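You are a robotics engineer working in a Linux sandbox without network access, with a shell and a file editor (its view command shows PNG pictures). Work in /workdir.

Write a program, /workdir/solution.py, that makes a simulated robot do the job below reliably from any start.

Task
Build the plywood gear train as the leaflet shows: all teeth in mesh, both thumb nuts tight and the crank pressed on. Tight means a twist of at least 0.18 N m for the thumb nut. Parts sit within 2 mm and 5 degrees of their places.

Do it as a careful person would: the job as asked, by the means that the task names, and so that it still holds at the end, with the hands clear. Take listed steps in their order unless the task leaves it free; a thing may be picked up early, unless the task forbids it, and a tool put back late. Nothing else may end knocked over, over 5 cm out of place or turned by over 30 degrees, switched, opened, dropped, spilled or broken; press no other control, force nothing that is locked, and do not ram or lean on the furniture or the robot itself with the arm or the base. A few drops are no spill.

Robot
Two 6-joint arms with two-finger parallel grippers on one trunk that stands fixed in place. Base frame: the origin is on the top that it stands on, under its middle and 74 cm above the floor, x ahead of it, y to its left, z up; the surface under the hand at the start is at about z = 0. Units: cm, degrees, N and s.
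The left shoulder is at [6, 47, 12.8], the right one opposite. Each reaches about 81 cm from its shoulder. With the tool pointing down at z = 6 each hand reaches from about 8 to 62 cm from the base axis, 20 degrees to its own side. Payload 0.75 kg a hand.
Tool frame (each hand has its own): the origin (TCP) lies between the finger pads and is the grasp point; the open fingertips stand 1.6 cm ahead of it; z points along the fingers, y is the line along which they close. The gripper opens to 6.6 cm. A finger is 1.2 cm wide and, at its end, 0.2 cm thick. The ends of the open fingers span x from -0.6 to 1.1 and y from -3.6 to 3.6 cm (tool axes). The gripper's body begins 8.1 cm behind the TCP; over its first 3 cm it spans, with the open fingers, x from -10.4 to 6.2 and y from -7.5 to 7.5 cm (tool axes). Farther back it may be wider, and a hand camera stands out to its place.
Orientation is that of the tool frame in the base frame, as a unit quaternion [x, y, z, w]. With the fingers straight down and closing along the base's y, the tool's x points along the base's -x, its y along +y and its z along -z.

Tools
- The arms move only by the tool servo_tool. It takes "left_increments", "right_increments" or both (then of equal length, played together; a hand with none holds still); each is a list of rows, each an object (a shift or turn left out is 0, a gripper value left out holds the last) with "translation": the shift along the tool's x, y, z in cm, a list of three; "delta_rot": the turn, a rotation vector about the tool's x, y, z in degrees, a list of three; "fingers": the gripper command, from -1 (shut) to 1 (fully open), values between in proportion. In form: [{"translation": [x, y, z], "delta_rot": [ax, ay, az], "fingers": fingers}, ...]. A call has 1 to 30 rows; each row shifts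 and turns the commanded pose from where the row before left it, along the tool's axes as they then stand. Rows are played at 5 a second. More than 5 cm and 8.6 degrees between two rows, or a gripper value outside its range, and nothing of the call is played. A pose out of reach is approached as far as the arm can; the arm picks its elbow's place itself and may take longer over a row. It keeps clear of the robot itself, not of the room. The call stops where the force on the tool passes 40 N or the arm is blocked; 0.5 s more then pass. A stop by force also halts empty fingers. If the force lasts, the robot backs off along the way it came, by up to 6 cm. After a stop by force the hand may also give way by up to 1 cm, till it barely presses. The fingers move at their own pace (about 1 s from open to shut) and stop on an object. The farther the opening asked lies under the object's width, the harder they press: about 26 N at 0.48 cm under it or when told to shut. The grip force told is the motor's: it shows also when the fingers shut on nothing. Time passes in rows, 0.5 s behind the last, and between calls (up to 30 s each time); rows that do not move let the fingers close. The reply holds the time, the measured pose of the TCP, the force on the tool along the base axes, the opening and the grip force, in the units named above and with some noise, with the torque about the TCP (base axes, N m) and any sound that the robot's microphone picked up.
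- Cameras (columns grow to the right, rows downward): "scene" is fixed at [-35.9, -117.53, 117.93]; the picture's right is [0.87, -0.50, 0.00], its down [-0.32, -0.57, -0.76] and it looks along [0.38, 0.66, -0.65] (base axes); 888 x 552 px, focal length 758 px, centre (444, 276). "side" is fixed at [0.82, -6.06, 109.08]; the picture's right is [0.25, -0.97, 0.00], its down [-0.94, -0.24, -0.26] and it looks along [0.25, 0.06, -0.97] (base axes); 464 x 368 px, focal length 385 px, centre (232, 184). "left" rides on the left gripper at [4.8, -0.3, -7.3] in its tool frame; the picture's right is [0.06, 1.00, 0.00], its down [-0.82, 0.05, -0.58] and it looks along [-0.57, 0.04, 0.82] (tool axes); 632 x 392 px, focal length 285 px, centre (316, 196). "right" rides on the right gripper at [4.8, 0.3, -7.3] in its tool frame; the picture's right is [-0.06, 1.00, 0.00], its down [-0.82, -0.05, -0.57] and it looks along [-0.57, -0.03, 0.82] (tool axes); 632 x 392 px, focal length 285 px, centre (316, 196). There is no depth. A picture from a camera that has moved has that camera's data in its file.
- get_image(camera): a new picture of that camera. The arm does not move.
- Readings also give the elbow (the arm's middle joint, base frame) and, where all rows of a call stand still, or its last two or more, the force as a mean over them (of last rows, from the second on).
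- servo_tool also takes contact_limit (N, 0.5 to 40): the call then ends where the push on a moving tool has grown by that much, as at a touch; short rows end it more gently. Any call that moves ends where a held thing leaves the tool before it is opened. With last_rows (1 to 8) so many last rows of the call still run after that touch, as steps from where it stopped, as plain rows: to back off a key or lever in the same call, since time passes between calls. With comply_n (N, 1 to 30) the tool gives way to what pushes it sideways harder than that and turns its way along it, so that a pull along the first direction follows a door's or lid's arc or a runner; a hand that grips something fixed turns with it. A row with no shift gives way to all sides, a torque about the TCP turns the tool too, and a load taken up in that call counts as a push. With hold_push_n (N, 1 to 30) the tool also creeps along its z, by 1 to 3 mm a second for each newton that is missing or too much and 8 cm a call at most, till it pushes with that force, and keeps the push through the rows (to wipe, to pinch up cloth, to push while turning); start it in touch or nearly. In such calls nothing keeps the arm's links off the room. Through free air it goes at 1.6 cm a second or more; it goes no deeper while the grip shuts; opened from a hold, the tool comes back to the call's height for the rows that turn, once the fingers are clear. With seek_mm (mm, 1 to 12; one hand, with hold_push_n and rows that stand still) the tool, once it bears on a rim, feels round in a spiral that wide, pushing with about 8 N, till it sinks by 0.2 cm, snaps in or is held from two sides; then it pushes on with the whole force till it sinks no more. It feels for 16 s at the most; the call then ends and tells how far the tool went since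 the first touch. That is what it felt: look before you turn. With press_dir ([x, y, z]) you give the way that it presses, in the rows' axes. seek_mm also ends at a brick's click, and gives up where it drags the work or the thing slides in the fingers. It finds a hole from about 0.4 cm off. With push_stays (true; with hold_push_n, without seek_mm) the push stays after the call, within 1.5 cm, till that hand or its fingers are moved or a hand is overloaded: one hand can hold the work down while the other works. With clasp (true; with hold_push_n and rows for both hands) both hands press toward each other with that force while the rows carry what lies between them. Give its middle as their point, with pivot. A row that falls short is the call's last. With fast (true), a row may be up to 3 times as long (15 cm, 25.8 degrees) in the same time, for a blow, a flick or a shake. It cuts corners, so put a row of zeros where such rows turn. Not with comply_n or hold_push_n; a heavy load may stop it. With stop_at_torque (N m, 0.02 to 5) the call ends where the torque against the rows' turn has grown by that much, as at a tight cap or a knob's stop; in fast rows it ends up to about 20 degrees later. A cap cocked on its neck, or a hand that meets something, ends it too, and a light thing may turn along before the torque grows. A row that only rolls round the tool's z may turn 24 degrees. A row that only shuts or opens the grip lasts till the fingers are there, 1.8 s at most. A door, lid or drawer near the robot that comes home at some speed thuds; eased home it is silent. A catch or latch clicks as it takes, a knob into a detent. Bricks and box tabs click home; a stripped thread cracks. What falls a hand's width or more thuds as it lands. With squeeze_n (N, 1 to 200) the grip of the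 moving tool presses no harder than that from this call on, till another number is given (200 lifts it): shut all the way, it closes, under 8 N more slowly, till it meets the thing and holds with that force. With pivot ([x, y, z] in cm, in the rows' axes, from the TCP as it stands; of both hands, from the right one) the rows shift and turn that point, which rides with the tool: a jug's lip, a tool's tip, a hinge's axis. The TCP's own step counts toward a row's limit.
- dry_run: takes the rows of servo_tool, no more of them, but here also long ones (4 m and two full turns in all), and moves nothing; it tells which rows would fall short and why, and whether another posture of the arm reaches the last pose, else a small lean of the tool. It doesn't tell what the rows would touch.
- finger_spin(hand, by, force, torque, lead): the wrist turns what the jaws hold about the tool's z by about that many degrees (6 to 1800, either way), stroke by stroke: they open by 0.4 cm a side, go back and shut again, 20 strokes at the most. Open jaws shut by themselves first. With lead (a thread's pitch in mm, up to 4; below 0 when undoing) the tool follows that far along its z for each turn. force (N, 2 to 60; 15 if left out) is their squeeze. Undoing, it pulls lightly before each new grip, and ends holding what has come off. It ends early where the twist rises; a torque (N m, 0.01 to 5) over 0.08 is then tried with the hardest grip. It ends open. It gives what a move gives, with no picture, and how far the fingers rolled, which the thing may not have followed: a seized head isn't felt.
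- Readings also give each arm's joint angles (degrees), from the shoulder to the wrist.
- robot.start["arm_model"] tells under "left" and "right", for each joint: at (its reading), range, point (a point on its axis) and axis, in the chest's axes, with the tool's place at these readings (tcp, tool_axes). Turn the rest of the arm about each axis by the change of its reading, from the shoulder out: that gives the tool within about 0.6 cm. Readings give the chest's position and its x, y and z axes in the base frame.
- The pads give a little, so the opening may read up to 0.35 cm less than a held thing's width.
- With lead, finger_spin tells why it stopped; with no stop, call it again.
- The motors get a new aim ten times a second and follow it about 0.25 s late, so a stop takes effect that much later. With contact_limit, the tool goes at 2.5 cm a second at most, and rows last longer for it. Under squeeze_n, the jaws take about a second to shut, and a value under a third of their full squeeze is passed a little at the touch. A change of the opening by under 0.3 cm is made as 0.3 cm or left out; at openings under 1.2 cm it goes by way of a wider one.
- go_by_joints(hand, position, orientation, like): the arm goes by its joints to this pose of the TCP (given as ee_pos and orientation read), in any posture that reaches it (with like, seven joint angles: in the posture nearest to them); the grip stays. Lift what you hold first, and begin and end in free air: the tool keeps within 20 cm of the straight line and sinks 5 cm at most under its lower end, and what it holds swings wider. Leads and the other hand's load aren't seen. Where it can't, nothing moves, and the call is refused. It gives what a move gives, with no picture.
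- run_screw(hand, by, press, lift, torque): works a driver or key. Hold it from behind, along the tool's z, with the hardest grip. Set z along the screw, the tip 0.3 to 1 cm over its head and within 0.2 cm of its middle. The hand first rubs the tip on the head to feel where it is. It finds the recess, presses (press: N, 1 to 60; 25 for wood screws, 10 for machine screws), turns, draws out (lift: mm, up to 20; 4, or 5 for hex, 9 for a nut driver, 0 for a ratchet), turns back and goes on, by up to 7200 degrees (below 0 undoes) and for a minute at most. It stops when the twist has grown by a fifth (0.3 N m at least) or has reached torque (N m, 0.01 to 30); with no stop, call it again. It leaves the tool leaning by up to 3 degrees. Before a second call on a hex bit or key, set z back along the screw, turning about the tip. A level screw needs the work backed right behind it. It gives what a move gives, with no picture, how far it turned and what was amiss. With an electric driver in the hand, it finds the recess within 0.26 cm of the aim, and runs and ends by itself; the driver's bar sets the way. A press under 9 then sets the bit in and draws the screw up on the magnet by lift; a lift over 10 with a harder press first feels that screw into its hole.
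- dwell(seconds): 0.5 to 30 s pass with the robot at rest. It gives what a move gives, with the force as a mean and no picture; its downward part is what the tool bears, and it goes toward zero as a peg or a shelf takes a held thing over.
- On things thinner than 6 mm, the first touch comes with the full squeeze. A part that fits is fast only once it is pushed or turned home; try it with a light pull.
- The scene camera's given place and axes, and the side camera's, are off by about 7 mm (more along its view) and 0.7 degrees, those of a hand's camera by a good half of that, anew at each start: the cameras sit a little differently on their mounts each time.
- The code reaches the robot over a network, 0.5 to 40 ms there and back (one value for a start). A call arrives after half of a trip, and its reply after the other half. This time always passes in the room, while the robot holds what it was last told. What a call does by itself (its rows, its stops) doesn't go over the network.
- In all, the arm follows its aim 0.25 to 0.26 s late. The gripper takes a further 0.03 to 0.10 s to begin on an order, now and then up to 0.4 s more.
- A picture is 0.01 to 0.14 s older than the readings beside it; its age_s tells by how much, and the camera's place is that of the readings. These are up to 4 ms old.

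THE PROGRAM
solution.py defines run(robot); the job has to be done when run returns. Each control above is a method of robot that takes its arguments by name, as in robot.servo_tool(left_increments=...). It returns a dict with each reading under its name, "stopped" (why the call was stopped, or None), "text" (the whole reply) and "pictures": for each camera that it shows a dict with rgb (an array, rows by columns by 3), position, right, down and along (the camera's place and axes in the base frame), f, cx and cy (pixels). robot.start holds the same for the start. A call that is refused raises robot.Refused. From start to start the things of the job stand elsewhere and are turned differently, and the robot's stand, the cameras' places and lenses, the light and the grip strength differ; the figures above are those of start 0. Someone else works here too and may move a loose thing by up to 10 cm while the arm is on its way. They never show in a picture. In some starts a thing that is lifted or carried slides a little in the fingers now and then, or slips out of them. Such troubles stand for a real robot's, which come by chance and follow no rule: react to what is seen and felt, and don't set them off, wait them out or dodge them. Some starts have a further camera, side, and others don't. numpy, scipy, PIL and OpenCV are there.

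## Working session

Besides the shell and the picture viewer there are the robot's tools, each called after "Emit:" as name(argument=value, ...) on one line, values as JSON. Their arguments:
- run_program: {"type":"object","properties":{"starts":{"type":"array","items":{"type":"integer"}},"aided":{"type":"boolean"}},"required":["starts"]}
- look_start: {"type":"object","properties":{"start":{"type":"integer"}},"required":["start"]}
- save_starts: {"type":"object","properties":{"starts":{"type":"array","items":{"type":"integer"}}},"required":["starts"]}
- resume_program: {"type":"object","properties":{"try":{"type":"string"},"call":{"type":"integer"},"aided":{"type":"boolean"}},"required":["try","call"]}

Start 0 reads:
time_s: 0.0
left_ee_pos: [32.76, 13.36, 27.75]
left_orientation: [0.003, 1.0, 0.008, -0.007]
left_contact_force: [0.0, -0.1, -0.2]
left_moment: [0.02, 0.02, 0.02]
left_width: 6.59
left_grip_force: 0.1
left_joint angles: [51.5, 17.0, 0.0, 57.6, 0.1, 106.6, 51.2]
left_elbow: [15.0, 35.7, 39.7]
right_ee_pos: [32.27, -14.24, 24.09]
right_orientation: [-0.004, 1.0, -0.008, -0.007]
right_contact_force: [1.0, 0.0, 1.1]
right_moment: [0.0, 0.0, 0.0]
right_width: 6.59
right_grip_force: 0.0
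right_joint angles: [51.2, 13.1, 0.0, 70.4, 0.1, 97.7, 50.8]
right_elbow: [13.88, -37.2, 40.7]
chest position: [-0.0, -0.0, 12.8]
chest axes: [[1.0, -0.0002, 0.0], [0.0002, 1.0, 0.0], [0.0, 0.0, 1.0]]
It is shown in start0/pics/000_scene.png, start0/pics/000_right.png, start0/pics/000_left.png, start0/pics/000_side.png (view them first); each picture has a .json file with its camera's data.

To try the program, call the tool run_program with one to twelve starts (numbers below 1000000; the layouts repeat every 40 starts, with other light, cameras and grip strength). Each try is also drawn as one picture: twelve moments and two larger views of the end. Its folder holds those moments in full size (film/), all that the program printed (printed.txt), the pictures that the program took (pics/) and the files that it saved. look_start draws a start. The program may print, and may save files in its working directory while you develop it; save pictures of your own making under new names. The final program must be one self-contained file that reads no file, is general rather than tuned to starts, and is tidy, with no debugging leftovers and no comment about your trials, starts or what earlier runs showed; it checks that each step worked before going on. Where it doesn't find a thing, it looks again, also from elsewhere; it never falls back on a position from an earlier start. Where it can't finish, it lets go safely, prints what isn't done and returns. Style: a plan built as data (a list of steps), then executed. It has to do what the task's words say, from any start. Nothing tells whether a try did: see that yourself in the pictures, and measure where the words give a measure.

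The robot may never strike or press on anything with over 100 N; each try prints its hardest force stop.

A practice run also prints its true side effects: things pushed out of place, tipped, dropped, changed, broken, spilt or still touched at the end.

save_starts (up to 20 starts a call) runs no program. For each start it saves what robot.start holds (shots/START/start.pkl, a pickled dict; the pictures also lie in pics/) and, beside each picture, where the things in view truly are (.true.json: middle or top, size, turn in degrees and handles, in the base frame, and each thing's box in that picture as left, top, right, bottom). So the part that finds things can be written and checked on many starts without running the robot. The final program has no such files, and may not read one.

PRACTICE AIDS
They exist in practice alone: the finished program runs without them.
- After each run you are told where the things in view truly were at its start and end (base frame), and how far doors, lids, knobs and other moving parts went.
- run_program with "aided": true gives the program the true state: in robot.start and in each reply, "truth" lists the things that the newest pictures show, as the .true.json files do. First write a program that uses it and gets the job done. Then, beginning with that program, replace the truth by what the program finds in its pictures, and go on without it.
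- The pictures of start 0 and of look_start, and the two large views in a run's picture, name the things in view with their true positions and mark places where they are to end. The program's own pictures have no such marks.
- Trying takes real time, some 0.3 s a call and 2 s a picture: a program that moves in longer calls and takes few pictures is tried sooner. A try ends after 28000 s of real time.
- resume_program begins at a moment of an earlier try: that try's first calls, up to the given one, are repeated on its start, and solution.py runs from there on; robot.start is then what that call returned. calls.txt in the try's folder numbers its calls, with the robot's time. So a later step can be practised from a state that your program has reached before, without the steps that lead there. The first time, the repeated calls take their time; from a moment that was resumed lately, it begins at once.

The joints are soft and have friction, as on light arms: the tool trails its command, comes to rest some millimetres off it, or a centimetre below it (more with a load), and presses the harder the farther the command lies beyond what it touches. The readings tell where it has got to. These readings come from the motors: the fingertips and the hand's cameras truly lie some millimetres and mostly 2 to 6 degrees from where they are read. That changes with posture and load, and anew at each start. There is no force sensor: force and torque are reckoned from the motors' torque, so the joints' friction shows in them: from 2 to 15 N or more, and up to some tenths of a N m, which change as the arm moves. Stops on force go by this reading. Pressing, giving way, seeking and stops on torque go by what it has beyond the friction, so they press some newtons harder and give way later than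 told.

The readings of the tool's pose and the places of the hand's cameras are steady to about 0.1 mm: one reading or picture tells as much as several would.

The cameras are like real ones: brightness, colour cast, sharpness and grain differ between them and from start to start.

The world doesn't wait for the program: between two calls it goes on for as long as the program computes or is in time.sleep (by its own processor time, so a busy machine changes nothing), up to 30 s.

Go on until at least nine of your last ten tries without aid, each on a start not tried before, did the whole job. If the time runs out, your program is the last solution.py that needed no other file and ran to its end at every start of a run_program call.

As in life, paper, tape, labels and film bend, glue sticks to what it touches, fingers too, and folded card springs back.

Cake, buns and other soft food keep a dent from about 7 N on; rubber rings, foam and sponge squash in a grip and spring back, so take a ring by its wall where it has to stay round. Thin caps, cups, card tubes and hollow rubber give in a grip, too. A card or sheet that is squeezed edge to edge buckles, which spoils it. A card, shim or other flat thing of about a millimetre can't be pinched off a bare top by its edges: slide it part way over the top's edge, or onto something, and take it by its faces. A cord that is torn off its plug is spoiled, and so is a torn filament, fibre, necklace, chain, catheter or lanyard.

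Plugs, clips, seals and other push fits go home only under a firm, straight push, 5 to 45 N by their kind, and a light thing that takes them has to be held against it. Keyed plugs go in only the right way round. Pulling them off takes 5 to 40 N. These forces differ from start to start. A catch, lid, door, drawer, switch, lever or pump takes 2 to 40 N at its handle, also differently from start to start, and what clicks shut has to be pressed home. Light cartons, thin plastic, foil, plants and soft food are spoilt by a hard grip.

```bash
cd /workdir; ls -laR . | head -50; cat start0/pics/*.json; nproc; free -g; python3 --version
```

```text
.:
total 16
drwxr-xr-x  4 agent agent 4096 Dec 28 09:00 .
drwxr-xr-x 22 root  root  4096 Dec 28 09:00 ..
drwxr-xr-x  2 agent agent 4096 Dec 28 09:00 pics
drwxr-xr-x  3 agent agent 4096 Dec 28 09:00 start0

./pics:
total 8
drwxr-xr-x 2 agent agent 4096 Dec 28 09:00 .
drwxr-xr-x 4 agent agent 4096 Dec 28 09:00 ..

./start0:
total 12
drwxr-xr-x 3 agent agent 4096 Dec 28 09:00 .
drwxr-xr-x 4 agent agent 4096 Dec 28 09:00 ..
drwxr-xr-x 2 agent agent 4096 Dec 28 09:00 pics

./start0/pics:
total 1756
drwxr-xr-x 2 agent agent   4096 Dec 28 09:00 .
drwxr-xr-x 3 agent agent   4096 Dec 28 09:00 ..
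-rw-r--r-- 1 agent agent    195 Jan  1  1970 000_left.json
-rw-r--r-- 1 agent agent 316628 Jan  1  1970 000_left.png
-rw-r--r-- 1 agent agent    194 Jan  1  1970 000_right.json
-rw-r--r-- 1 agent agent 383632 Jan  1  1970 000_right.png
-rw-r--r-- 1 agent agent    198 Jan  1  1970 000_scene.json
-rw-r--r-- 1 agent agent 757058 Jan  1  1970 000_scene.png
-rw-r--r-- 1 agent agent    193 Jan  1  1970 000_side.json
-rw-r--r-- 1 agent agent 310790 Jan  1  1970 000_side.png
{"position": [28.06, 12.94, 35.09], "right": [-0.0548, 0.9983, 0.0175], "down": [0.8245, 0.0354, 0.5647], "along": [0.5631, 0.0454, -0.8251], "f": 284.8, "cx": 316.0, "cy": 196.0, "age_s": 0.108}{"position": [27.6, -13.9, 31.41], "right": [0.0531, 0.9985, -0.0159], "down": [0.825, -0.0349, 0.5641], "along": [0.5627, -0.043, -0.8256], "f": 284.8, "cx": 316.0, "cy": 196.0, "age_s": 0.104}{"position": [-35.9, -117.53, 117.93], "right": [0.8686, -0.4955, 0.0], "down": [-0.3224, -0.5651, -0.7595], "along": [0.3763, 0.6597, -0.6505], "f": 758.3, "cx": 444.0, "cy": 276.0, "age_s": 0.112}{"position": [0.82, -6.06, 109.08], "right": [0.2508, -0.968, 0.0], "down": [-0.9352, -0.2423, -0.2582], "along": [0.2499, 0.0648, -0.9661], "f": 384.9, "cx": 232.0, "cy": 184.0, "age_s": 0.09}2
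               total        used        free      shared  buff/cache   available
Mem:               3           0           3           0           0           3
Swap:              0           0           0
Python 3.13.15
```

View /workdir/start0/pics/000_scene.png

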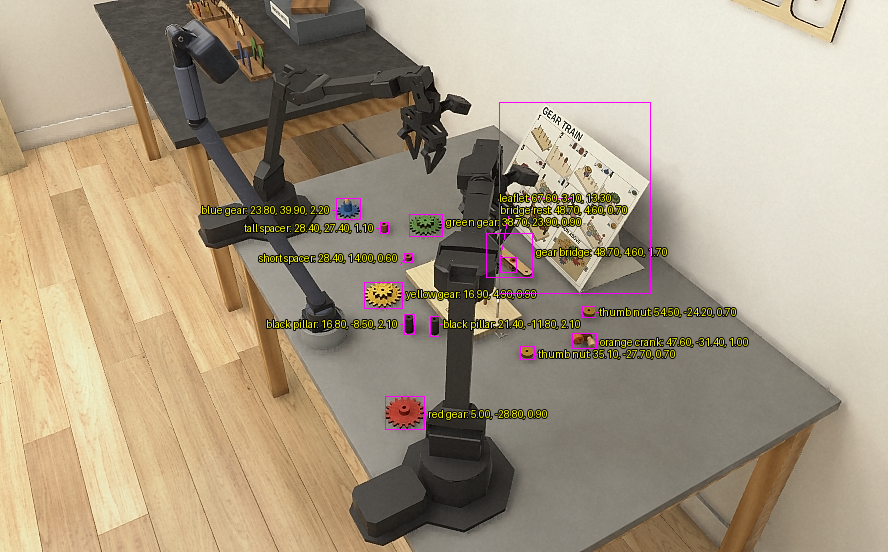

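View /workdir/start0/pics/000_right.png

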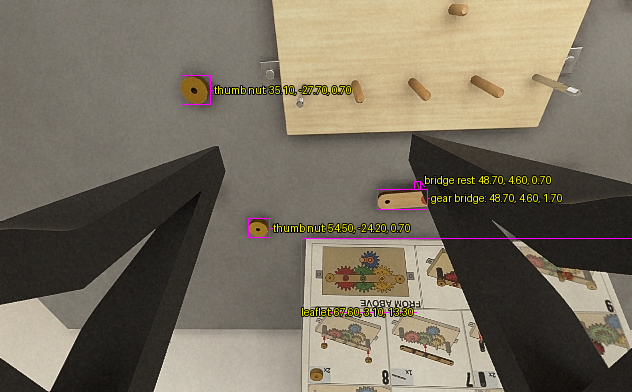

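View /workdir/start0/pics/000_left.png

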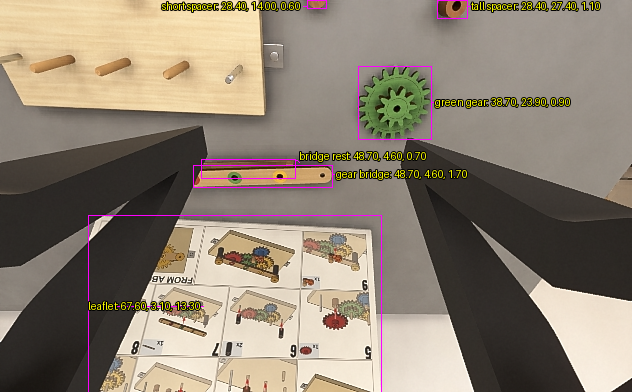

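View /workdir/start0/pics/000_side.png

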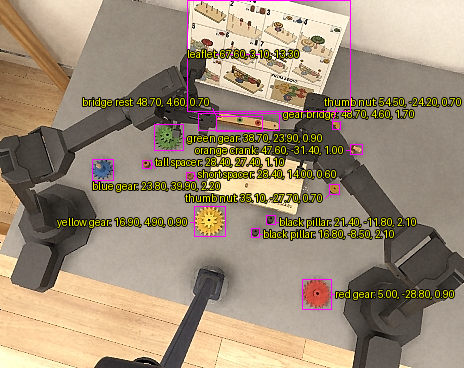

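Emit:
save_starts(starts=[0,1,2,3,4,5,6,7,8,9,10,11,12,13,14,15,16,17,18,19])

```text
shots/0: start.pkl, pics/000_scene.true.json, pics/000_right.true.json, pics/000_left.true.json, pics/000_side.true.json
shots/1: start.pkl, pics/000_scene.true.json, pics/000_right.true.json, pics/000_left.true.json, pics/000_side.true.json
shots/2: start.pkl, pics/000_scene.true.json, pics/000_right.true.json, pics/000_left.true.json, pics/000_side.true.json
shots/3: start.pkl, pics/000_scene.true.json, pics/000_right.true.json, pics/000_left.true.json, pics/000_side.true.json
shots/4: start.pkl, pics/000_scene.true.json, pics/000_right.true.json, pics/000_left.true.json, pics/000_side.true.json
shots/5: start.pkl, pics/000_scene.true.json, pics/000_right.true.json, pics/000_left.true.json, pics/000_side.true.json
shots/6: start.pkl, pics/000_scene.true.json, pics/000_right.true.json, pics/000_left.true.json, pics/000_side.true.json
shots/7: start.pkl, pics/000_scene.true.json, pics/000_right.true.json, pics/000_left.true.json, pics/000_side.true.json
shots/8: start.pkl, pics/000_scene.true.json, pics/000_right.true.json, pics/000_left.true.json, pics/000_side.true.json
shots/9: start.pkl, pics/000_scene.true.json, pics/000_right.true.json, pics/000_left.true.json, pics/000_side.true.json
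shots/10: start.pkl, pics/000_scene.true.json, pics/000_right.true.json, pics/000_left.true.json, pics/000_side.true.json
shots/11: start.pkl, pics/000_scene.true.json, pics/000_right.true.json, pics/000_left.true.json, pics/000_side.true.json
shots/12: start.pkl, pics/000_scene.true.json, pics/000_right.true.json, pics/000_left.true.json, pics/000_side.true.json
shots/13: start.pkl, pics/000_scene.true.json, pics/000_right.true.json, pics/000_left.true.json, pics/000_side.true.json
shots/14: start.pkl, pics/000_scene.true.json, pics/000_right.true.json, pics/000_left.true.json, pics/000_side.true.json
shots/15: start.pkl, pics/000_scene.true.json, pics/000_right.true.json, pics/000_left.true.json, pics/000_side.true.json
shots/16: start.pkl, pics/000_scene.true.json, pics/000_right.true.json, pics/000_left.true.json, pics/000_side.true.json
shots/17: start.pkl, pics/000_scene.true.json, pics/000_right.true.json, pics/000_left.true.json, pics/000_side.true.json
shots/18: start.pkl, pics/000_scene.true.json, pics/000_right.true.json, pics/000_left.true.json, pics/000_side.true.json
shots/19: start.pkl, pics/000_scene.true.json, pics/000_right.true.json, pics/000_left.true.json, pics/000_side.true.json
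```

```bash
cd /workdir; ls shots | head -30; ls -R shots/0; cat shots/0/pics/*scene*.true.json; python3 -c "
import cv2, scipy, numpy, PIL; print(cv2.__version__, scipy.__version__, numpy.__version__, PIL.__version__)"; pip list 2>/dev/null
```

```text
0
1
10
11
12
13
14
15
16
17
18
19
2
3
4
5
6
7
8
9
shots/0:
pics
start.pkl

shots/0/pics:
000_left.json
000_left.png
000_left.true.json
000_right.json
000_right.png
000_right.true.json
000_scene.json
000_scene.png
000_scene.true.json
000_side.json
000_side.png
000_side.true.json
{"time_s": 0.0, "things": [{"name": "short spacer", "centre": [28.4, 14.0, 0.6], "size": [2.0, 2.0, 1.1], "yaw": 21.0, "tilt": 0, "foot_top_z": [0.0, 1.1], "box": [404, 253, 412, 262]}, {"name": "tall spacer", "centre": [28.4, 27.4, 1.1], "size": [2.0, 2.0, 2.2], "yaw": -133.0, "tilt": 0, "foot_top_z": [0.0, 2.2], "box": [380, 222, 388, 233]}, {"name": "black pillar", "centre": [21.4, -11.8, 2.1], "size": [2.0, 2.0, 4.1], "yaw": -52.0, "tilt": 0, "foot_top_z": [0.0, 4.1], "box": [430, 316, 439, 336]}, {"name": "black pillar", "centre": [16.8, -8.5, 2.1], "size": [2.0, 2.0, 4.1], "yaw": -48.0, "tilt": 0, "foot_top_z": [0.0, 4.1], "box": [404, 314, 414, 334]}, {"name": "blue gear", "centre": [23.8, 39.9, 2.2], "size": [6.3, 6.2, 4.3], "yaw": 75.0, "tilt": 0, "foot_top_z": [0.0, 4.3], "box": [336, 198, 360, 219]}, {"name": "yellow gear", "centre": [16.9, 4.9, 0.9], "size": [8.7, 8.7, 1.8], "yaw": 123.0, "tilt": 0, "foot_top_z": [0.0, 1.8], "box": [364, 282, 402, 308]}, {"name": "green gear", "centre": [38.7, 23.9, 0.9], "size": [8.7, 8.7, 1.8], "yaw": 99.0, "tilt": 0, "foot_top_z": [0.0, 1.8], "box": [409, 214, 442, 236]}, {"name": "red gear", "centre": [5.0, -28.8, 0.9], "size": [7.9, 7.8, 1.8], "yaw": 130.0, "tilt": 0, "foot_top_z": [0.0, 1.8], "box":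 [385, 396, 424, 429]}, {"name": "gear bridge", "centre": [48.7, 4.6, 1.7], "size": [24.8, 2.4, 0.6], "yaw": -86.0, "tilt": 0, "foot_top_z": [1.4, 2.0], "box": [486, 233, 532, 277]}, {"name": "thumb nut", "centre": [54.5, -24.2, 0.7], "size": [2.8, 2.8, 1.3], "yaw": 37.0, "tilt": 0, "foot_top_z": [0.0, 1.3], "box": [582, 306, 595, 317]}, {"name": "thumb nut", "centre": [35.1, -27.7, 0.7], "size": [2.8, 2.8, 1.3], "yaw": -39.0, "tilt": 0, "foot_top_z": [0.0, 1.3], "box": [520, 346, 534, 359]}, {"name": "orange crank", "centre": [47.6, -31.4, 1.0], "size": [4.7, 2.4, 3.0], "yaw": -18.0, "tilt": 90, "foot_top_z": [-0.5, 2.6], "box": [572, 333, 596, 348]}, {"name": "bridge rest", "centre": [48.7, 4.6, 0.7], "size": [15.0, 3.0, 1.4], "yaw": -86.0, "tilt": 0, "foot_top_z": [0.0, 1.4], "box": [500, 257, 516, 272]}, {"name": "leaflet", "centre": [67.6, 3.1, 13.3], "size": [42.0, 19.3, 26.5], "yaw": -92.0, "tilt": 0, "foot_top_z": [0.0, 26.5], "box": [499, 102, 650, 293]}]}4.12.0 1.16.1 2.3.5 12.3.0
```

Emit:
save_starts(starts=[20,21,22,23,24,25,26,27,28,29,30,31,32,33,34,35,36,37,38,39])

```text
shots/20: start.pkl, pics/000_scene.true.json, pics/000_right.true.json, pics/000_left.true.json, pics/000_side.true.json
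shots/21: start.pkl, pics/000_scene.true.json, pics/000_right.true.json, pics/000_left.true.json, pics/000_side.true.json
shots/22: start.pkl, pics/000_scene.true.json, pics/000_right.true.json, pics/000_left.true.json, pics/000_side.true.json
shots/23: start.pkl, pics/000_scene.true.json, pics/000_right.true.json, pics/000_left.true.json, pics/000_side.true.json
shots/24: start.pkl, pics/000_scene.true.json, pics/000_right.true.json, pics/000_left.true.json, pics/000_side.true.json
shots/25: start.pkl, pics/000_scene.true.json, pics/000_right.true.json, pics/000_left.true.json, pics/000_side.true.json
shots/26: start.pkl, pics/000_scene.true.json, pics/000_right.true.json, pics/000_left.true.json, pics/000_side.true.json
shots/27: start.pkl, pics/000_scene.true.json, pics/000_right.true.json, pics/000_left.true.json, pics/000_side.true.json
shots/28: start.pkl, pics/000_scene.true.json, pics/000_right.true.json, pics/000_left.true.json, pics/000_side.true.json
shots/29: start.pkl, pics/000_scene.true.json, pics/000_right.true.json, pics/000_left.true.json, pics/000_side.true.json
shots/30: start.pkl, pics/000_scene.true.json, pics/000_right.true.json, pics/000_left.true.json, pics/000_side.true.json
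shots/31: start.pkl, pics/000_scene.true.json, pics/000_right.true.json, pics/000_left.true.json, pics/000_side.true.json
shots/32: start.pkl, pics/000_scene.true.json, pics/000_right.true.json, pics/000_left.true.json, pics/000_side.true.json
shots/33: start.pkl, pics/000_scene.true.json, pics/000_right.true.json, pics/000_left.true.json, pics/000_side.true.json
shots/34: start.pkl, pics/000_scene.true.json, pics/000_right.true.json, pics/000_left.true.json, pics/000_side.true.json
shots/35: start.pkl, pics/000_scene.true.json, pics/000_right.true.json, pics/000_left.true.json, pics/000_side.true.json
shots/36: start.pkl, pics/000_scene.true.json, pics/000_right.true.json, pics/000_left.true.json, pics/000_side.true.json
shots/37: start.pkl, pics/000_scene.true.json, pics/000_right.true.json, pics/000_left.true.json, pics/000_side.true.json
shots/38: start.pkl, pics/000_scene.true.json, pics/000_right.true.json, pics/000_left.true.json, pics/000_side.true.json
shots/39: start.pkl, pics/000_scene.true.json, pics/000_right.true.json, pics/000_left.true.json, pics/000_side.true.json
```

Emit:
look_start(start=1)

```text
time_s: 0.0
left_ee_pos: [33.58, 10.87, 23.99]
left_orientation: [0.003, 1.0, 0.009, -0.007]
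left_contact_force: [-0.2, -0.4, -0.6]
left_moment: [-0.03, -0.04, -0.02]
left_width: 6.59
left_grip_force: 0.0
left_joint angles: [52.6, 21.2, 0.0, 58.6, 0.1, 101.6, 52.3]
left_elbow: [15.99, 34.0, 38.6]
right_ee_pos: [35.42, -22.09, 24.13]
right_orientation: [-0.002, 1.0, -0.006, -0.008]
right_contact_force: [0.0, 0.1, 1.0]
right_moment: [-0.01, 0.0, -0.04]
right_width: 6.59
right_grip_force: 0.0
right_joint angles: [40.2, 5.9, 0.0, 80.1, 0.1, 95.1, 40.0]
right_elbow: [12.91, -41.22, 42.0]
chest position: [-0.01, 0.0, 12.8]
chest axes: [[1.0, -0.0002, 0.0], [0.0002, 1.0, 0.0], [0.0, 0.0, 1.0]]
pictures: runs/003_start1/pics/000_scene.png, runs/003_start1/pics/000_right.png, runs/003_start1/pics/000_left.png, runs/003_start1/pics/000_side.png
```

```bash
cd /workdir; mkdir -p tmp dev; cat > dev/mont.py <<'E'
import sys, cv2, numpy as np
def montage(ims, cols, scale=1.0, labels=None):
    ims=[cv2.resize(i,None,fx=scale,fy=scale,interpolation=cv2.INTER_AREA if scale<1 else cv2.INTER_CUBIC) for i in ims]
    h=max(i.shape[0] for i in ims); w=max(i.shape[1] for i in ims)
    rows=(len(ims)+cols-1)//cols
    M=np.zeros((rows*h,cols*w,3),np.uint8)
    for k,i in enumerate(ims):
        r,c=divmod(k,cols)
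        M[r*h:r*h+i.shape[0],c*w:c*w+i.shape[1]]=i
        if labels: 
            cv2.putText(M,str(labels[k]),(c*w+4,r*h+16),0,0.5,(0,0,0),3)
            cv2.putText(M,str(labels[k]),(c*w+4,r*h+16),0,0.5,(0,255,255),1)
    return M
if __name__=='__main__':
    out,cols,scale=sys.argv[1],int(sys.argv[2]),float(sys.argv[3])
    fs=sys.argv[4:]
    cv2.imwrite(out,montage([cv2.imread(f) for f in fs],cols,scale,[f.replace('pics/','').replace('.png','')[-22:] for f in fs]))
E
python3 dev/mont.py tmp/m.png 3 0.7 shots/{1,2,3,4,5,6,7,8,9}/pics/000_scene.png
python3 - <<'E'
import pickle, json, numpy as np
for s in range(40):
    st=pickle.load(open(f'/workdir/shots/{s}/start.pkl','rb'))
    t=json.load(open(f'/workdir/shots/{s}/pics/000_scene.true.json'))['things']
    print(s, list(st['pictures']), st['pictures']['left']['f'], st['pictures']['left']['rgb'].shape, st['pictures']['scene']['position'], st['chest position'], st['arm_model']['left']['point'][1])
    print('   ', '; '.join(f"{x['name'][:7]} {x['centre'][0]:.0f},{x['centre'][1]:.0f}" + (f" y{x['yaw']:.0f}" if 'bridge' in x['name'] or 'crank' in x['name'] else '') + (f" t{x['tilt']}" if x['tilt'] else '') for x in t))
E
```

```text
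0 ['scene', 'right', 'left', 'side'] 284.8 (392, 632, 3) [ -35.9  -117.53  117.93] [-0.0, -0.0, 12.8] [6.0, 47.0, 0.0]
    short s 28,14; tall sp 28,27; black p 21,-12; black p 17,-8; blue ge 24,40; yellow  17,5; green g 39,24; red gea 5,-29; gear br 49,5 y-86; thumb n 54,-24; thumb n 35,-28; orange  48,-31 y-18 t90; bridge  49,5 y-86; leaflet 68,3
1 ['scene', 'right', 'left', 'side'] 284.8 (392, 632, 3) [ -5.85 -80.   117.52] [-0.01, 0.0, 12.8] [6.0, 47.0, 0.0]
    short s 21,10; tall sp 32,36; black p 42,-38; black p 35,-38; blue ge 39,33; yellow  45,50; green g 20,34; red gea 29,-25; gear br 47,12 y-67; thumb n 37,-22; thumb n 19,-42; orange  46,-7 y116 t90; bridge  47,12 y-67; leaflet 66,-2
2 ['scene', 'right', 'left', 'side'] 284.8 (392, 632, 3) [-13.23 -83.56 112.52] [0.0, -0.01, 12.81] [6.0, 47.0, 0.0]
    short s 15,23; tall sp 44,35; black p 24,-22; black p 16,-12; blue ge 15,12; yellow  60,21; green g 28,42; red gea 28,-45; gear br 46,8 y-81; thumb n 25,-18; thumb n 33,-26; orange  51,-20 y-9 t90; bridge  46,8 y-81; leaflet 67,-8
3 ['scene', 'right', 'left', 'side'] 284.8 (392, 632, 3) [61.65 39.91 86.11] [-0.0, 0.0, 12.79] [6.0, 47.0, 0.0]
    short s 52,18; tall sp 12,34; black p 46,-26; black p 40,-18; blue ge 18,13; yellow  36,21; green g 21,26; red gea 10,-28; gear br 47,-8 y-106; thumb n 30,-19; thumb n 13,-10; orange  23,-11 y82 t90; bridge  47,-8 y-106; leaflet 66,6
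4 ['scene', 'right', 'left', 'side'] 284.8 (392, 632, 3) [-70.5   81.54 146.25] [-0.01, 0.01, 12.81] [6.0, 47.0, 0.0]
    short s 15,3; tall sp 11,18; black p 26,-9; black p 4,-28; blue ge 48,29; yellow  38,44; green g 5,27; red gea 44,-15; gear br 42,6 y-94; thumb n 23,-17; thumb n 29,-35; orange  13,-4 y158 t90; bridge  42,6 y-94; leaflet 65,3
5 ['scene', 'right', 'left', 'side'] 284.8 (392, 632, 3) [-31.4  -83.05 147.22] [0.0, -0.0, 12.8] [6.0, 47.0, 0.0]
    short s 47,14; tall sp 13,30; black p 18,-30; black p 17,-20; blue ge 43,24; yellow  14,16; green g 24,29; red gea 12,-3; gear br 42,-12 y-112; thumb n 36,-33; thumb n 46,-28; orange  28,-26 y153 t90; bridge  42,-12 y-112; leaflet 62,-8
6 ['scene', 'right', 'left', 'side'] 284.8 (392, 632, 3) [-8.66 65.31 90.47] [0.0, 0.02, 12.82] [6.0, 47.0, 0.0]
    short s 35,36; tall sp 16,7; black p 49,-14; black p 18,-40; blue ge 16,34; yellow  32,48; green g 36,27; red gea 27,-30; gear br 45,7 y-96; thumb n 44,-28; thumb n 18,3; orange  9,-11 y-105 t90; bridge  45,7 y-96; leaflet 69,8
7 ['scene', 'right', 'left', 'side'] 284.8 (392, 632, 3) [-44.13 -56.18  65.99] [-0.0, -0.01, 12.8] [6.0, 47.0, 0.0]
    short s 45,17; tall sp 34,31; black p 30,-20; black p 46,2; blue ge 46,46; yellow  25,37; green g 1,31; red gea 50,-15; gear br 39,9 y-96; thumb n 12,-36; thumb n 31,-33; orange  14,-26 y31 t90; bridge  39,9 y-96; leaflet 62,18
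8 ['scene', 'right', 'left', 'side'] 284.8 (392, 632, 3) [29.23 87.81 66.37] [-0.01, -0.0, 12.81] [6.0, 47.0, 0.0]
    short s 13,1; tall sp 39,20; black p 19,-32; black p 16,6; blue ge 29,30; yellow  10,16; green g 28,44; red gea 35,-20; gear br 41,-1 y-95; thumb n 22,-12; thumb n 4,-32; orange  33,-11 y-70 t90; bridge  41,-1 y-95; leaflet 63,22
9 ['scene', 'right', 'left', 'side'] 284.8 (392, 632, 3) [ -2.5  -64.34  86.03] [0.01, -0.01, 12.8] [6.0, 47.0, 0.0]
    short s 11,1; tall sp 13,15; black p 6,-12; black p 33,-39; blue ge 22,22; yellow  34,19; green g 40,34; red gea 28,-27; gear br 39,-2 y-94; thumb n 3,-19; thumb n 10,-14; orange  38,-30 y-85 t90; bridge  39,-2 y-94; leaflet 58,-4
10 ['scene', 'right', 'left', 'side'] 284.8 (392, 632, 3) [-27.35 -68.26  66.73] [0.01, 0.02, 12.8] [6.0, 47.0, 0.0]
    short s 26,23; tall sp 29,17; black p 21,-14; black p 13,-10; blue ge 29,40; yellow  35,30; green g 44,18; red gea 27,-30; gear br 48,-10 y-82; thumb n 38,-46; thumb n 43,-38; orange  6,-23 y161 t90; bridge  48,-10 y-82; leaflet 67,6
11 ['scene', 'right', 'left', 'side'] 284.8 (392, 632, 3) [-39.02  85.92 101.79] [0.01, 0.02, 12.82] [6.0, 47.0, 0.0]
    short s 30,34; tall sp 46,26; black p 52,-18; black p 39,-35; blue ge 22,44; yellow  14,18; green g 41,38; red gea 30,-22; gear br 44,-7 y-108; thumb n 9,-2; thumb n 15,-28; orange  30,-31 y9 t90; bridge  44,-7 y-108; leaflet 66,-5
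12 ['scene', 'right', 'left', 'side'] 284.8 (392, 632, 3) [-26.36  65.78 111.28] [-0.0, 0.0, 12.82] [6.0, 47.0, 0.0]
    short s 52,6; tall sp 20,4; black p 10,-28; black p 47,-34; blue ge 32,39; yellow  18,19; green g 38,23; red gea 35,-31; gear br 45,3 y-90; thumb n 35,-44; thumb n 13,-8; orange  18,-28 y-34 t90; bridge  45,3 y-90; leaflet 66,-6
13 ['scene', 'right', 'left', 'side'] 284.8 (392, 632, 3) [-27.08 -90.16 102.24] [-0.0, 0.01, 12.8] [6.0, 47.0, 0.0]
    short s 7,25; tall sp 44,20; black p 34,-34; black p 38,-46; blue ge 19,27; yellow  32,20; green g 31,36; red gea 49,-30; gear br 50,-7 y-75; thumb n 26,-45; thumb n 14,-27; orange  22,-24 y48 t90; bridge  50,-7 y-75; leaflet 70,-5
14 ['scene', 'right', 'left', 'side'] 284.8 (392, 632, 3) [-44.39 -86.63  87.29] [-0.0, 0.0, 12.81] [6.0, 47.0, 0.0]
    short s 16,3; tall sp 20,16; black p 27,-20; black p 32,-16; blue ge 4,18; yellow  45,26; green g 29,44; red gea 42,-24; gear br 46,-6 y-93; thumb n 17,12; thumb n 21,-16; orange  35,-36 y-15 t90
15 ['scene', 'right', 'left', 'side'] 284.8 (392, 632, 3) [56.88 72.28 70.61] [0.01, -0.0, 12.8] [6.0, 47.0, 0.0]
    short s 13,5; tall sp 42,32; black p 30,-34; black p 19,-3; blue ge 36,32; yellow  7,15; green g 37,42; red gea 2,-30; gear br 46,7 y-68; thumb n 43,-9; thumb n 29,-19; orange  17,-26 y-100 t90; bridge  46,7 y-68; leaflet 64,16
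16 ['scene', 'right', 'left', 'side'] 284.8 (392, 632, 3) [36.44 82.05 74.67] [-0.01, 0.0, 12.81] [6.0, 47.0, 0.0]
    short s 17,-1; tall sp 10,0; black p 16,4; black p 33,-28; blue ge 8,17; yellow  28,49; green g 25,35; red gea 8,-11; gear br 43,-1 y-97; thumb n 43,-22; thumb n 19,-30; orange  24,-20 y161 t90; bridge  43,-1 y-97; leaflet 59,-2
17 ['scene', 'right', 'left', 'side'] 284.8 (392, 632, 3) [-75.75 -93.03 111.95] [-0.0, -0.02, 12.8] [6.0, 47.0, 0.0]
    short s 48,42; tall sp 26,47; black p 16,7; black p 19,-31; blue ge 47,48; yellow  36,34; green g 52,26; red gea 15,-6; gear br 47,1 y-84; thumb n 38,-16; thumb n 12,-16; orange  29,-25 y75 t90; bridge  47,1 y-84; leaflet 68,-4
18 ['scene', 'right', 'left', 'side'] 284.8 (392, 632, 3) [-15.61  50.97  93.67] [-0.01, -0.02, 12.8] [6.0, 47.0, 0.0]
    short s 13,-6; tall sp 22,-7; black p 28,-57; black p 41,-47; blue ge 23,17; yellow  51,30; green g 40,17; red gea 22,-32; gear br 47,-11 y-99; thumb n 40,-37; thumb n 46,-28; orange  26,-48 y-90 t90; bridge  47,-11 y-99; leaflet 64,-18
19 ['scene', 'right', 'left', 'side'] 284.8 (392, 632, 3) [-27.58  90.89 100.55] [0.01, 0.01, 12.79] [6.0, 47.0, 0.0]
    short s 34,27; tall sp 12,10; black p 12,-9; black p 29,-33; blue ge 31,46; yellow  20,22; green g 44,45; red gea 43,-20; gear br 48,7 y-101; thumb n 48,-30; thumb n 24,-28; orange  9,-32 y-168 t90; bridge  48,7 y-101; leaflet 66,8
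20 ['scene', 'right', 'left', 'side'] 284.8 (392, 632, 3) [-34.19 -49.83 120.34] [-0.0, -0.0, 12.78] [6.0, 47.0, 0.0]
    short s 7,11; tall sp 21,20; black p 53,-7; black p 32,-24; blue ge 21,29; yellow  44,16; green g 40,33; red gea 18,-3; gear br 46,-7 y-90; thumb n 52,-23; thumb n 38,-23; orange  20,-20 y159 t90; bridge  46,-7 y-90; leaflet 69,-6
21 ['scene', 'right', 'left', 'side'] 284.8 (392, 632, 3) [ -5.48 -91.56  92.6 ] [-0.01, 0.01, 12.79] [6.0, 47.0, 0.0]
    short s 17,15; tall sp 14,4; black p 20,-18; black p 26,-30; blue ge 10,23; yellow  38,26; green g 33,42; red gea 28,-20; gear br 44,2 y-75; thumb n 43,-14; thumb n 34,-33; orange  1,-24 y-3 t90; bridge  44,2 y-75; leaflet 64,11
22 ['scene', 'right', 'left', 'side'] 284.8 (392, 632, 3) [-28.69 107.65 128.17] [0.01, 0.02, 12.81] [6.0, 47.0, 0.0]
    short s 22,25; tall sp 16,18; black p 50,-10; black p 34,-28; blue ge 12,-1; yellow  30,32; green g 30,18; red gea 45,-27; gear br 42,-3 y-81; thumb n 22,-29; thumb n 26,-49; orange  6,-10 y-142 t90; bridge  42,-3 y-81; leaflet 64,-1
23 ['scene', 'right', 'left', 'side'] 284.8 (392, 632, 3) [10.57 53.62 92.78] [-0.01, 0.01, 12.8] [6.0, 47.0, 0.0]
    short s 46,4; tall sp 42,34; black p 26,-42; black p 38,-19; blue ge 52,28; yellow  9,14; green g 23,37; red gea 26,-16; gear br 51,5 y-88; thumb n 13,-22; thumb n 16,-27; orange  13,4 y-42 t90; bridge  51,5 y-88; leaflet 69,9
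24 ['scene', 'right', 'left', 'side'] 284.8 (392, 632, 3) [-25.23  98.99 143.92] [0.0, 0.0, 12.78] [6.0, 47.0, 0.0]
    short s 16,-7; tall sp 8,3; black p 23,-28; black p 25,-44; blue ge 20,22; yellow  41,35; green g 42,20; red gea 36,-32; gear br 41,-7 y-93; thumb n 46,-20; thumb n 17,-37; orange  12,-19 y-139 t90; bridge  41,-7 y-93; leaflet 66,4
25 ['scene', 'right', 'left', 'side'] 284.8 (392, 632, 3) [ 63.21  97.46 104.02] [0.01, -0.0, 12.8] [6.0, 47.0, 0.0]
    short s 36,16; tall sp 17,19; black p 42,-45; black p 26,-21; blue ge 25,47; yellow  35,46; green g 48,27; red gea 6,-26; gear br 44,3 y-78; thumb n 27,-42; thumb n 11,-11; orange  42,-15 y-63 t90; bridge  44,3 y-78; leaflet 65,-4
26 ['scene', 'right', 'left', 'side'] 284.8 (392, 632, 3) [-28.66 -68.25 112.27] [0.01, 0.02, 12.79] [6.0, 47.0, 0.0]
    short s 23,38; tall sp 20,33; black p 16,-19; black p 17,-29; blue ge 31,33; yellow  48,20; green g 59,32; red gea 26,-26; gear br 50,-2 y-97; thumb n 55,-18; thumb n 27,-37; orange  38,-25 y125 t90; bridge  50,-2 y-97; leaflet 69,2
27 ['scene', 'right', 'left', 'side'] 284.8 (392, 632, 3) [22.86 89.44 65.05] [-0.0, -0.0, 12.8] [6.0, 47.0, 0.0]
    short s 40,27; tall sp 24,52; black p 24,-17; black p 38,-15; blue ge 50,20; yellow  5,13; green g 24,31; red gea 14,-7; gear br 46,1 y-86; thumb n 34,-27; thumb n 40,-22; orange  50,-17 y160 t90; bridge  46,1 y-86; leaflet 70,13
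28 ['scene', 'right', 'left', 'side'] 284.8 (392, 632, 3) [-11.26 -80.8  104.49] [-0.01, 0.01, 12.8] [6.0, 47.0, 0.0]
    short s 17,1; tall sp 18,34; black p 39,-37; black p 40,-21; blue ge 21,16; yellow  46,15; green g 45,29; red gea 31,-24; gear br 48,-8 y-70; thumb n 17,-6; thumb n 41,-26; orange  15,-16 y31 t90; bridge  48,-8 y-70; leaflet 68,2
29 ['scene', 'right', 'left', 'side'] 284.8 (392, 632, 3) [-39.37 -73.91 100.69] [0.0, -0.02, 12.8] [6.0, 47.0, 0.0]
    short s 26,24; tall sp 25,34; black p 24,-36; black p 16,-24; blue ge 7,17; yellow  38,21; green g 51,34; red gea 13,-9; gear br 41,-2 y-90; thumb n 24,-27; thumb n 5,-16; orange  25,-16 y-50 t90; bridge  41,-2 y-90; leaflet 57,3
30 ['scene', 'right', 'left', 'side'] 284.8 (392, 632, 3) [-31.17 -75.85 110.47] [-0.02, 0.01, 12.82] [6.0, 47.0, 0.0]
    short s 25,22; tall sp 25,16; black p 32,-28; black p 32,-48; blue ge 14,34; yellow  15,7; green g 46,16; red gea 12,-10; gear br 50,-6 y-88; thumb n 21,-8; thumb n 29,-34; orange  15,-34 y45 t90; bridge  50,-6 y-88; leaflet 68,-8
31 ['scene', 'right', 'left', 'side'] 284.8 (392, 632, 3) [ -1.12 -97.08 109.81] [-0.01, -0.01, 12.81] [6.0, 47.0, 0.0]
    short s 26,38; tall sp 29,13; black p 39,-28; black p 33,-50; blue ge 48,12; yellow  33,26; green g 8,25; red gea 17,-32; gear br 45,-9 y-89; thumb n 33,-33; thumb n 26,-43; orange  43,-37 y-158 t90; bridge  45,-9 y-89; leaflet 63,-10
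32 ['scene', 'right', 'left', 'side'] 284.8 (392, 632, 3) [  4.52 -67.01  91.22] [-0.0, 0.0, 12.81] [6.0, 47.0, 0.0]
    short s 45,10; tall sp 11,33; black p 32,-20; black p 11,-1; blue ge 10,16; yellow  30,44; green g 32,29; red gea 33,-43; gear br 39,-7 y-86; thumb n 25,-23; thumb n 15,-32; orange  35,-28 y71 t90; bridge  39,-7 y-86; leaflet 60,-3
33 ['scene', 'right', 'left', 'side'] 284.8 (392, 632, 3) [-26.58  55.38  88.48] [0.0, -0.0, 12.81] [6.0, 47.0, 0.0]
    short s 39,7; tall sp 16,20; black p 17,-4; black p 19,-55; blue ge 20,8; yellow  20,-16; green g 27,27; red gea 34,-40; gear br 47,-10 y-92; thumb n 15,-34; thumb n 19,-29; orange  46,-38 y83 t90; leaflet 67,-21; bridge  47,-10 y-92
34 ['scene', 'right', 'left', 'side'] 284.8 (392, 632, 3) [ 47.23 -72.14  66.99] [-0.0, 0.01, 12.81] [6.0, 47.0, 0.0]
    short s 13,18; tall sp 18,34; black p 17,-17; black p 47,-6; blue ge 10,27; yellow  30,25; green g 44,28; red gea 19,-36; gear br 40,-12 y-95; thumb n 26,-20; thumb n 2,-32; orange  46,-21 y-166 t90; bridge  40,-12 y-95; leaflet 63,-2
35 ['scene', 'right', 'left', 'side'] 284.8 (392, 632, 3) [-5.88 43.   95.87] [0.01, 0.01, 12.81] [6.0, 47.0, 0.0]
    short s 32,14; tall sp 19,11; black p 35,-30; black p 30,-24; blue ge 54,36; yellow  20,29; green g 43,20; red gea 44,-40; gear br 44,-9 y-91; thumb n 24,-29; thumb n 19,-51; orange  24,-38 y-5 t90; bridge  44,-9 y-91; leaflet 65,-8
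36 ['scene', 'right', 'left', 'side'] 284.8 (392, 632, 3) [-50.33 -79.7   88.21] [0.0, -0.0, 12.8] [6.0, 47.0, 0.0]
    short s 24,16; tall sp 13,26; black p 30,-35; black p 29,-42; blue ge 5,26; yellow  37,18; green g 36,40; red gea 43,-28; gear br 43,-8 y-101; thumb n 11,-5; thumb n 21,-24; orange  13,-15 y29 t90; bridge  43,-8 y-101; leaflet 65,-6
37 ['scene', 'right', 'left', 'side'] 284.8 (392, 632, 3) [ -6.34 -67.83  85.73] [-0.01, 0.01, 12.78] [6.0, 47.0, 0.0]
    short s 22,12; tall sp 16,3; black p 20,-21; black p 13,-24; blue ge 32,31; yellow  8,27; green g 49,22; red gea 50,-35; gear br 45,0 y-97; thumb n 43,-24; thumb n 33,-44; orange  50,-22 y173 t90; bridge  45,0 y-97; leaflet 68,-6
38 ['scene', 'right', 'left', 'side'] 284.8 (392, 632, 3) [-14.62 -61.9   86.67] [0.01, 0.01, 12.8] [6.0, 47.0, 0.0]
    short s 40,38; tall sp 22,23; black p 30,-12; black p 15,-14; blue ge 16,25; yellow  36,26; green g 31,45; red gea 24,-20; gear br 36,-1 y-93; thumb n 9,9; thumb n 35,-21; orange  10,-21 y-63 t90
39 ['scene', 'right', 'left', 'side'] 284.8 (392, 632, 3) [-56.72 -80.26  83.96] [0.01, 0.0, 12.82] [6.0, 47.0, 0.0]
    short s 10,30; tall sp 10,23; black p 30,-42; black p 12,-26; blue ge 24,43; yellow  20,28; green g 33,31; red gea 21,-16; gear br 37,2 y-99; thumb n 28,-24; thumb n 26,-34; orange  44,-14 y-174 t90; bridge  37,2 y-99; leaflet 61,9
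```

View /workdir/tmp/m.png

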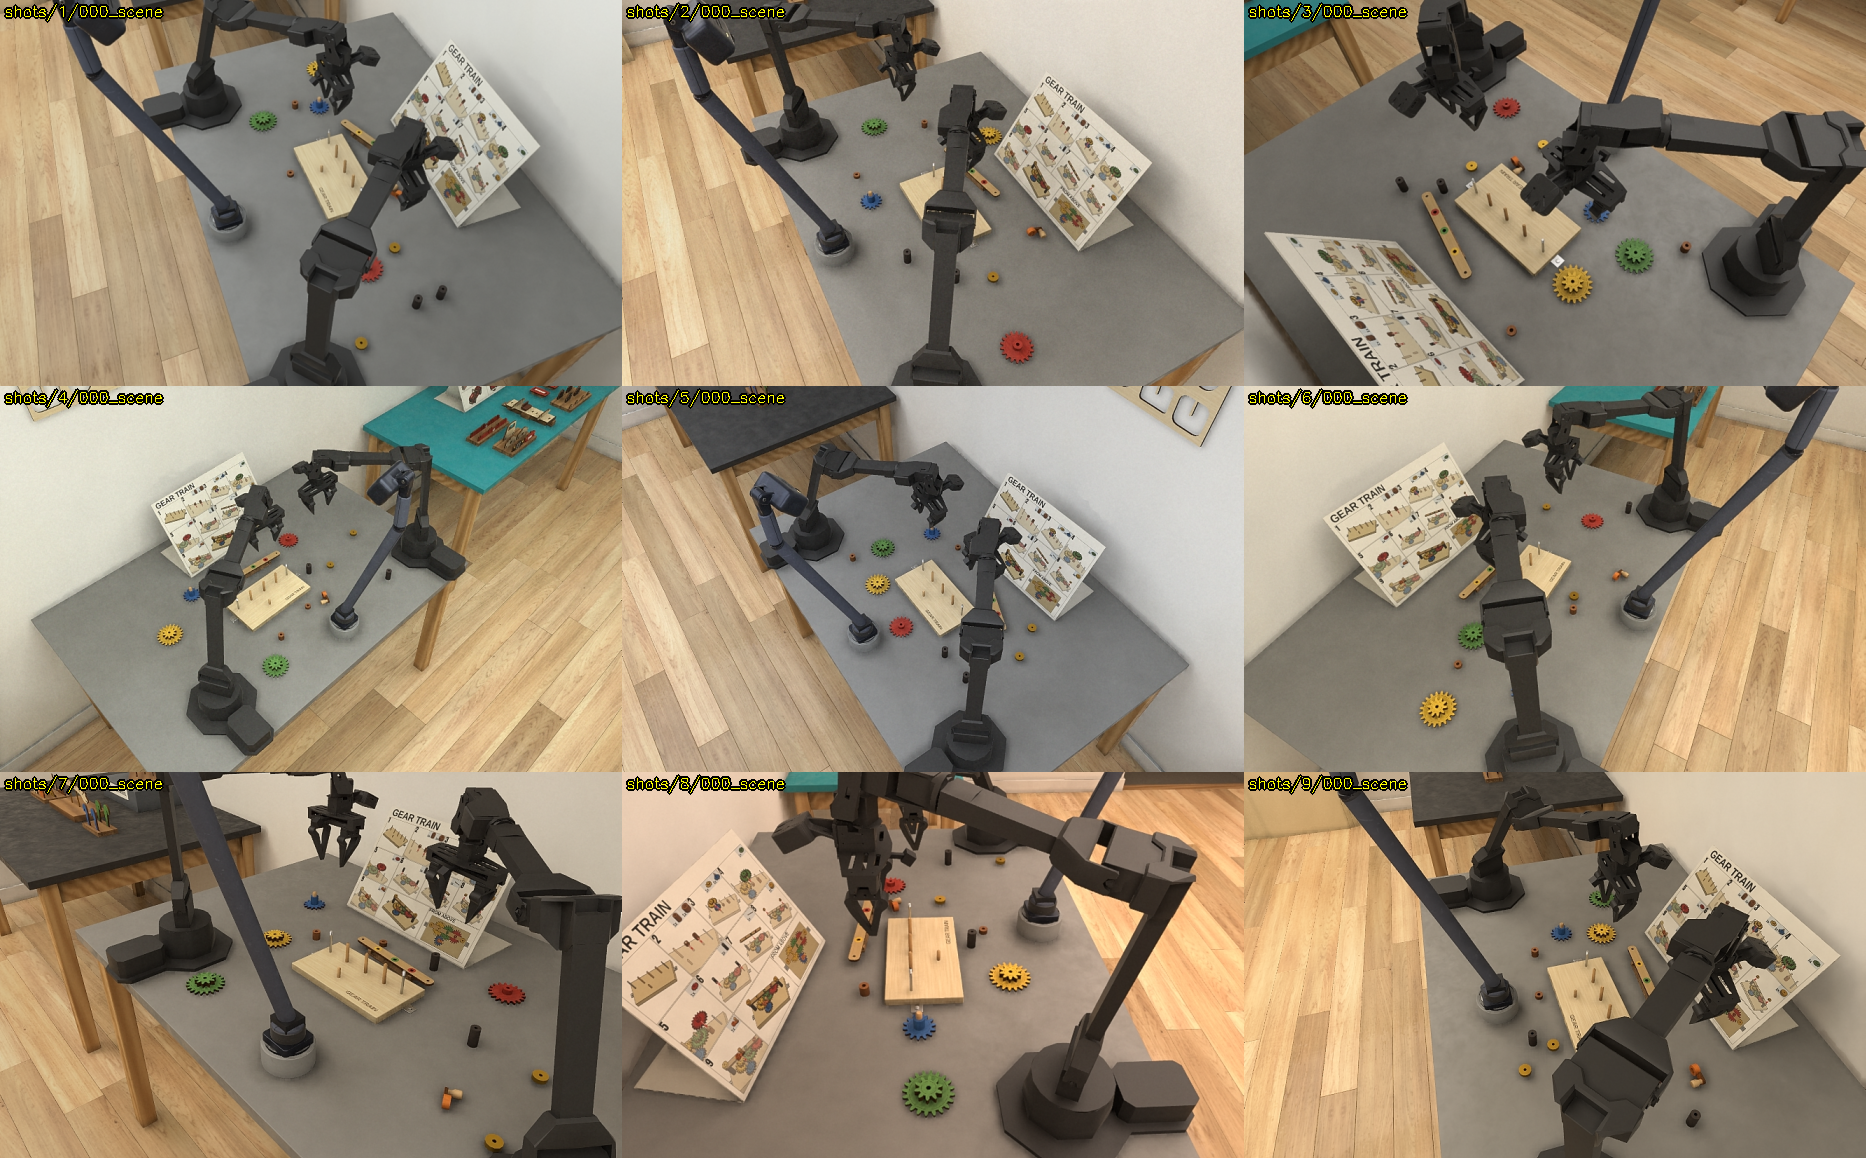

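```bash
cd /workdir; cat > solution.py <<'E'
import numpy as np, json, pickle
from scipy.spatial.transform import Rotation as Rot
DOWN=np.diag([-1.,1,-1])
def pose(r,h): return np.array(r[h+'_ee_pos']),Rot.from_quat(r[h+'_orientation']).as_matrix()
def run(robot):
    cmd={h:pose(robot.start,h) for h in('left','right')}
    def move(h,p,R,**kw):
        p0,R0=cmd[h]; p=np.array(p,float)
        rv=Rot.from_matrix(R0.T@R).as_rotvec()
        n=int(max(1,np.ceil(np.linalg.norm(p-p0)/3),np.ceil(np.degrees(np.linalg.norm(rv))/8)))
        rows=[];Rc=R0
        for i in range(n):
            rows.append(dict(translation=list(Rc.T@(p-p0)/n),delta_rot=list(np.degrees(rv)/n)))
            Rc=Rc@Rot.from_rotvec(rv/n).as_matrix()
        r=robot.servo_tool(**{h+'_increments':rows},**kw)
        cmd[h]=(p,R)
        pm,Rm=pose(r,h)
        print(h,'cmd',p.round(2),'meas',pm,'rot err',np.degrees(Rot.from_matrix(Rm@R.T).as_rotvec()).round(2),r['stopped'],list(r['pictures']),r['time_s'])
        return r
    Ry=lambda a:Rot.from_euler('y',a,degrees=True).as_matrix()
    r=move('right',[30,-30,25],DOWN)
    print(r['text']); print(r.keys())
    T=Ry(-25)@DOWN
    r=move('left',[42,4,24],T); r=robot.get_image(camera='left'); print(r['text']); print(r.keys())
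    for y in (14,3,-8):
        for x,z in((58,23),(55,17),(52,11)):
            move('left',[x,y,z],T); robot.get_image(camera='left')
    move('left',[40,10,22],DOWN)
E
```

```text
(no output)
```

Emit:
run_program(starts=[0], aided=true)

```text
start 0: the program ran to its end; ended at 17 s after 22 calls; force stops 0; side effects: none; picture: runs/004_start0/film.png
truly, at the start (base frame, cm): short spacer middle [28.4, 14.0, 0.6], turned 21.0 degrees; tall spacer middle [28.4, 27.4, 1.1], turned -133.0 degrees; black pillar middle [21.4, -11.8, 2.1], turned -52.0 degrees; black pillar middle [16.8, -8.5, 2.1], turned -48.0 degrees; blue gear middle [23.8, 39.9, 2.2], turned 75.0 degrees; yellow gear middle [16.9, 4.9, 0.9], turned 123.0 degrees; green gear middle [38.7, 23.9, 0.9], turned 99.0 degrees; red gear middle [5.0, -28.8, 0.9], turned 130.0 degrees; gear bridge middle [48.7, 4.6, 1.7], turned -86.0 degrees; thumb nut middle [54.5, -24.2, 0.7], turned 37.0 degrees; thumb nut middle [35.1, -27.7, 0.7], turned -39.0 degrees; orange crank middle [47.6, -31.4, 1.0], turned -18.0 degrees; bridge rest middle [48.7, 4.6, 0.7], turned -86.0 degrees; leaflet middle [67.6, 3.1, 13.3], turned -92.0 degrees
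truly, at the end (base frame, cm): short spacer middle [28.4, 14.0, 0.6], turned 21.0 degrees; tall spacer middle [28.4, 27.4, 1.1], turned -133.0 degrees; black pillar middle [21.4, -11.8, 2.1], turned -52.0 degrees; black pillar middle [16.8, -8.5, 2.1], turned -48.0 degrees; blue gear middle [23.8, 39.9, 2.2], turned 75.0 degrees; yellow gear middle [16.9, 4.9, 0.9], turned 123.0 degrees; green gear middle [38.7, 23.9, 0.9], turned 99.0 degrees; red gear middle [5.0, -28.8, 0.9], turned 130.0 degrees; gear bridge middle [45.8, 4.4, 0.3], turned -86.0 degrees; thumb nut middle [54.5, -24.2, 0.7], turned 37.0 degrees; thumb nut middle [35.1, -27.7, 0.7], turned -39.0 degrees; orange crank middle [47.6, -31.4, 1.0], turned -18.0 degrees; bridge rest middle [49.0, 4.6, 0.7], turned -86.0 degrees; leaflet middle [67.6, 3.1, 13.3], turned -92.0 degrees
right cmd [ 30. -30.  25.] meas [ 30.03 -29.7   24.99] rot err [ 0.34  0.23 -0.34] None [] 1.8
time_s: 1.8
left_ee_pos: [32.72, 13.4, 27.76]
left_orientation: [0.002, 1.0, 0.009, -0.008]
left_contact_force: [-0.5, 0.6, -1.1]
left_moment: [0.07, 0.1, -0.04]
left_width: 6.59
left_grip_force: 0.1
left_joint angles: [51.5, 17.0, 0.0, 57.6, 0.1, 106.8, 51.2]
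left_elbow: [15.0, 35.7, 39.7]
right_ee_pos: [30.03, -29.7, 24.99]
right_orientation: [0.003, 1.0, 0.003, -0.002]
right_contact_force: [5.4, 5.7, 3.0]
right_moment: [-0.07, -0.02, -0.11]
right_width: 6.59
right_grip_force: 0.1
right_joint angles: [35.5, -11.9, 0.0, 98.8, 0.4, 93.1, 35.7]
right_elbow: [5.7, -47.21, 43.4]
right joints allow a turn about the tool's z of: [140.0, -210.0]
chest position: [-0.0, -0.0, 12.8]
chest axes: [[1.0, 0.0, 0.0], [0.0, 1.0, 0.0], [0.0, 0.0, 1.0]]
dict_keys(['stopped', 'text', 'time_s', 'left_ee_pos', 'left_orientation', 'left_contact_force', 'left_moment', 'left_width', 'left_grip_force', 'left_joint angles', 'left_elbow', 'right_ee_pos', 'right_orientation', 'right_contact_force', 'right_moment', 'right_width', 'right_grip_force', 'right_joint angles', 'right_elbow', "right joints allow a turn about the tool's z of", 'chest position', 'chest axes', 'truth', 'pictures'])
left cmd [42.  4. 24.] meas [41.84  4.38 24.08] rot err [ 0.5   0.76 -0.12] None [] 3.3
taken
dict_keys(['stopped', 'text', 'taken', 'truth', 'pictures'])
left cmd [58. 14. 23.] meas [55.62 13.03 22.92] rot err [-0.05  0.51  0.22] None [] 5.2
left cmd [55. 14. 17.] meas [52.93 12.9  15.91] rot err [0.45 1.23 0.1 ] None [] 6.4
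left cmd [52. 14. 11.] meas [50.04 12.75 10.01] rot err [0.42 1.1  0.21] None [] 7.5
left cmd [58.  3. 23.] meas [53.27  6.91 17.74] rot err [0.01 0.4  0.47] None [] 8.9
left cmd [55.  3. 17.] meas [50.31  6.68 10.66] rot err [0.67 1.21 0.15] None [] 10.1
left cmd [52.  3. 11.] meas [47.25  6.78  4.71] rot err [0.78 0.99 0.17] None [] 11.3
left cmd [58. -8. 23.] meas [50.45  1.59 11.63] rot err [0.12 0.29 0.5 ] None [] 12.9
left cmd [55. -8. 17.] meas [47.41  1.76  4.18] rot err [1.03 1.1  0.11] None [] 14.0
left cmd [52. -8. 11.] meas [45.65  1.58  1.91] rot err [-1.08 -2.07  0.11] None [] 15.1
left cmd [40. 10. 22.] meas [32.25 19.14 10.26] rot err [ 0.   -0.11  0.11] None [] 17.4
```

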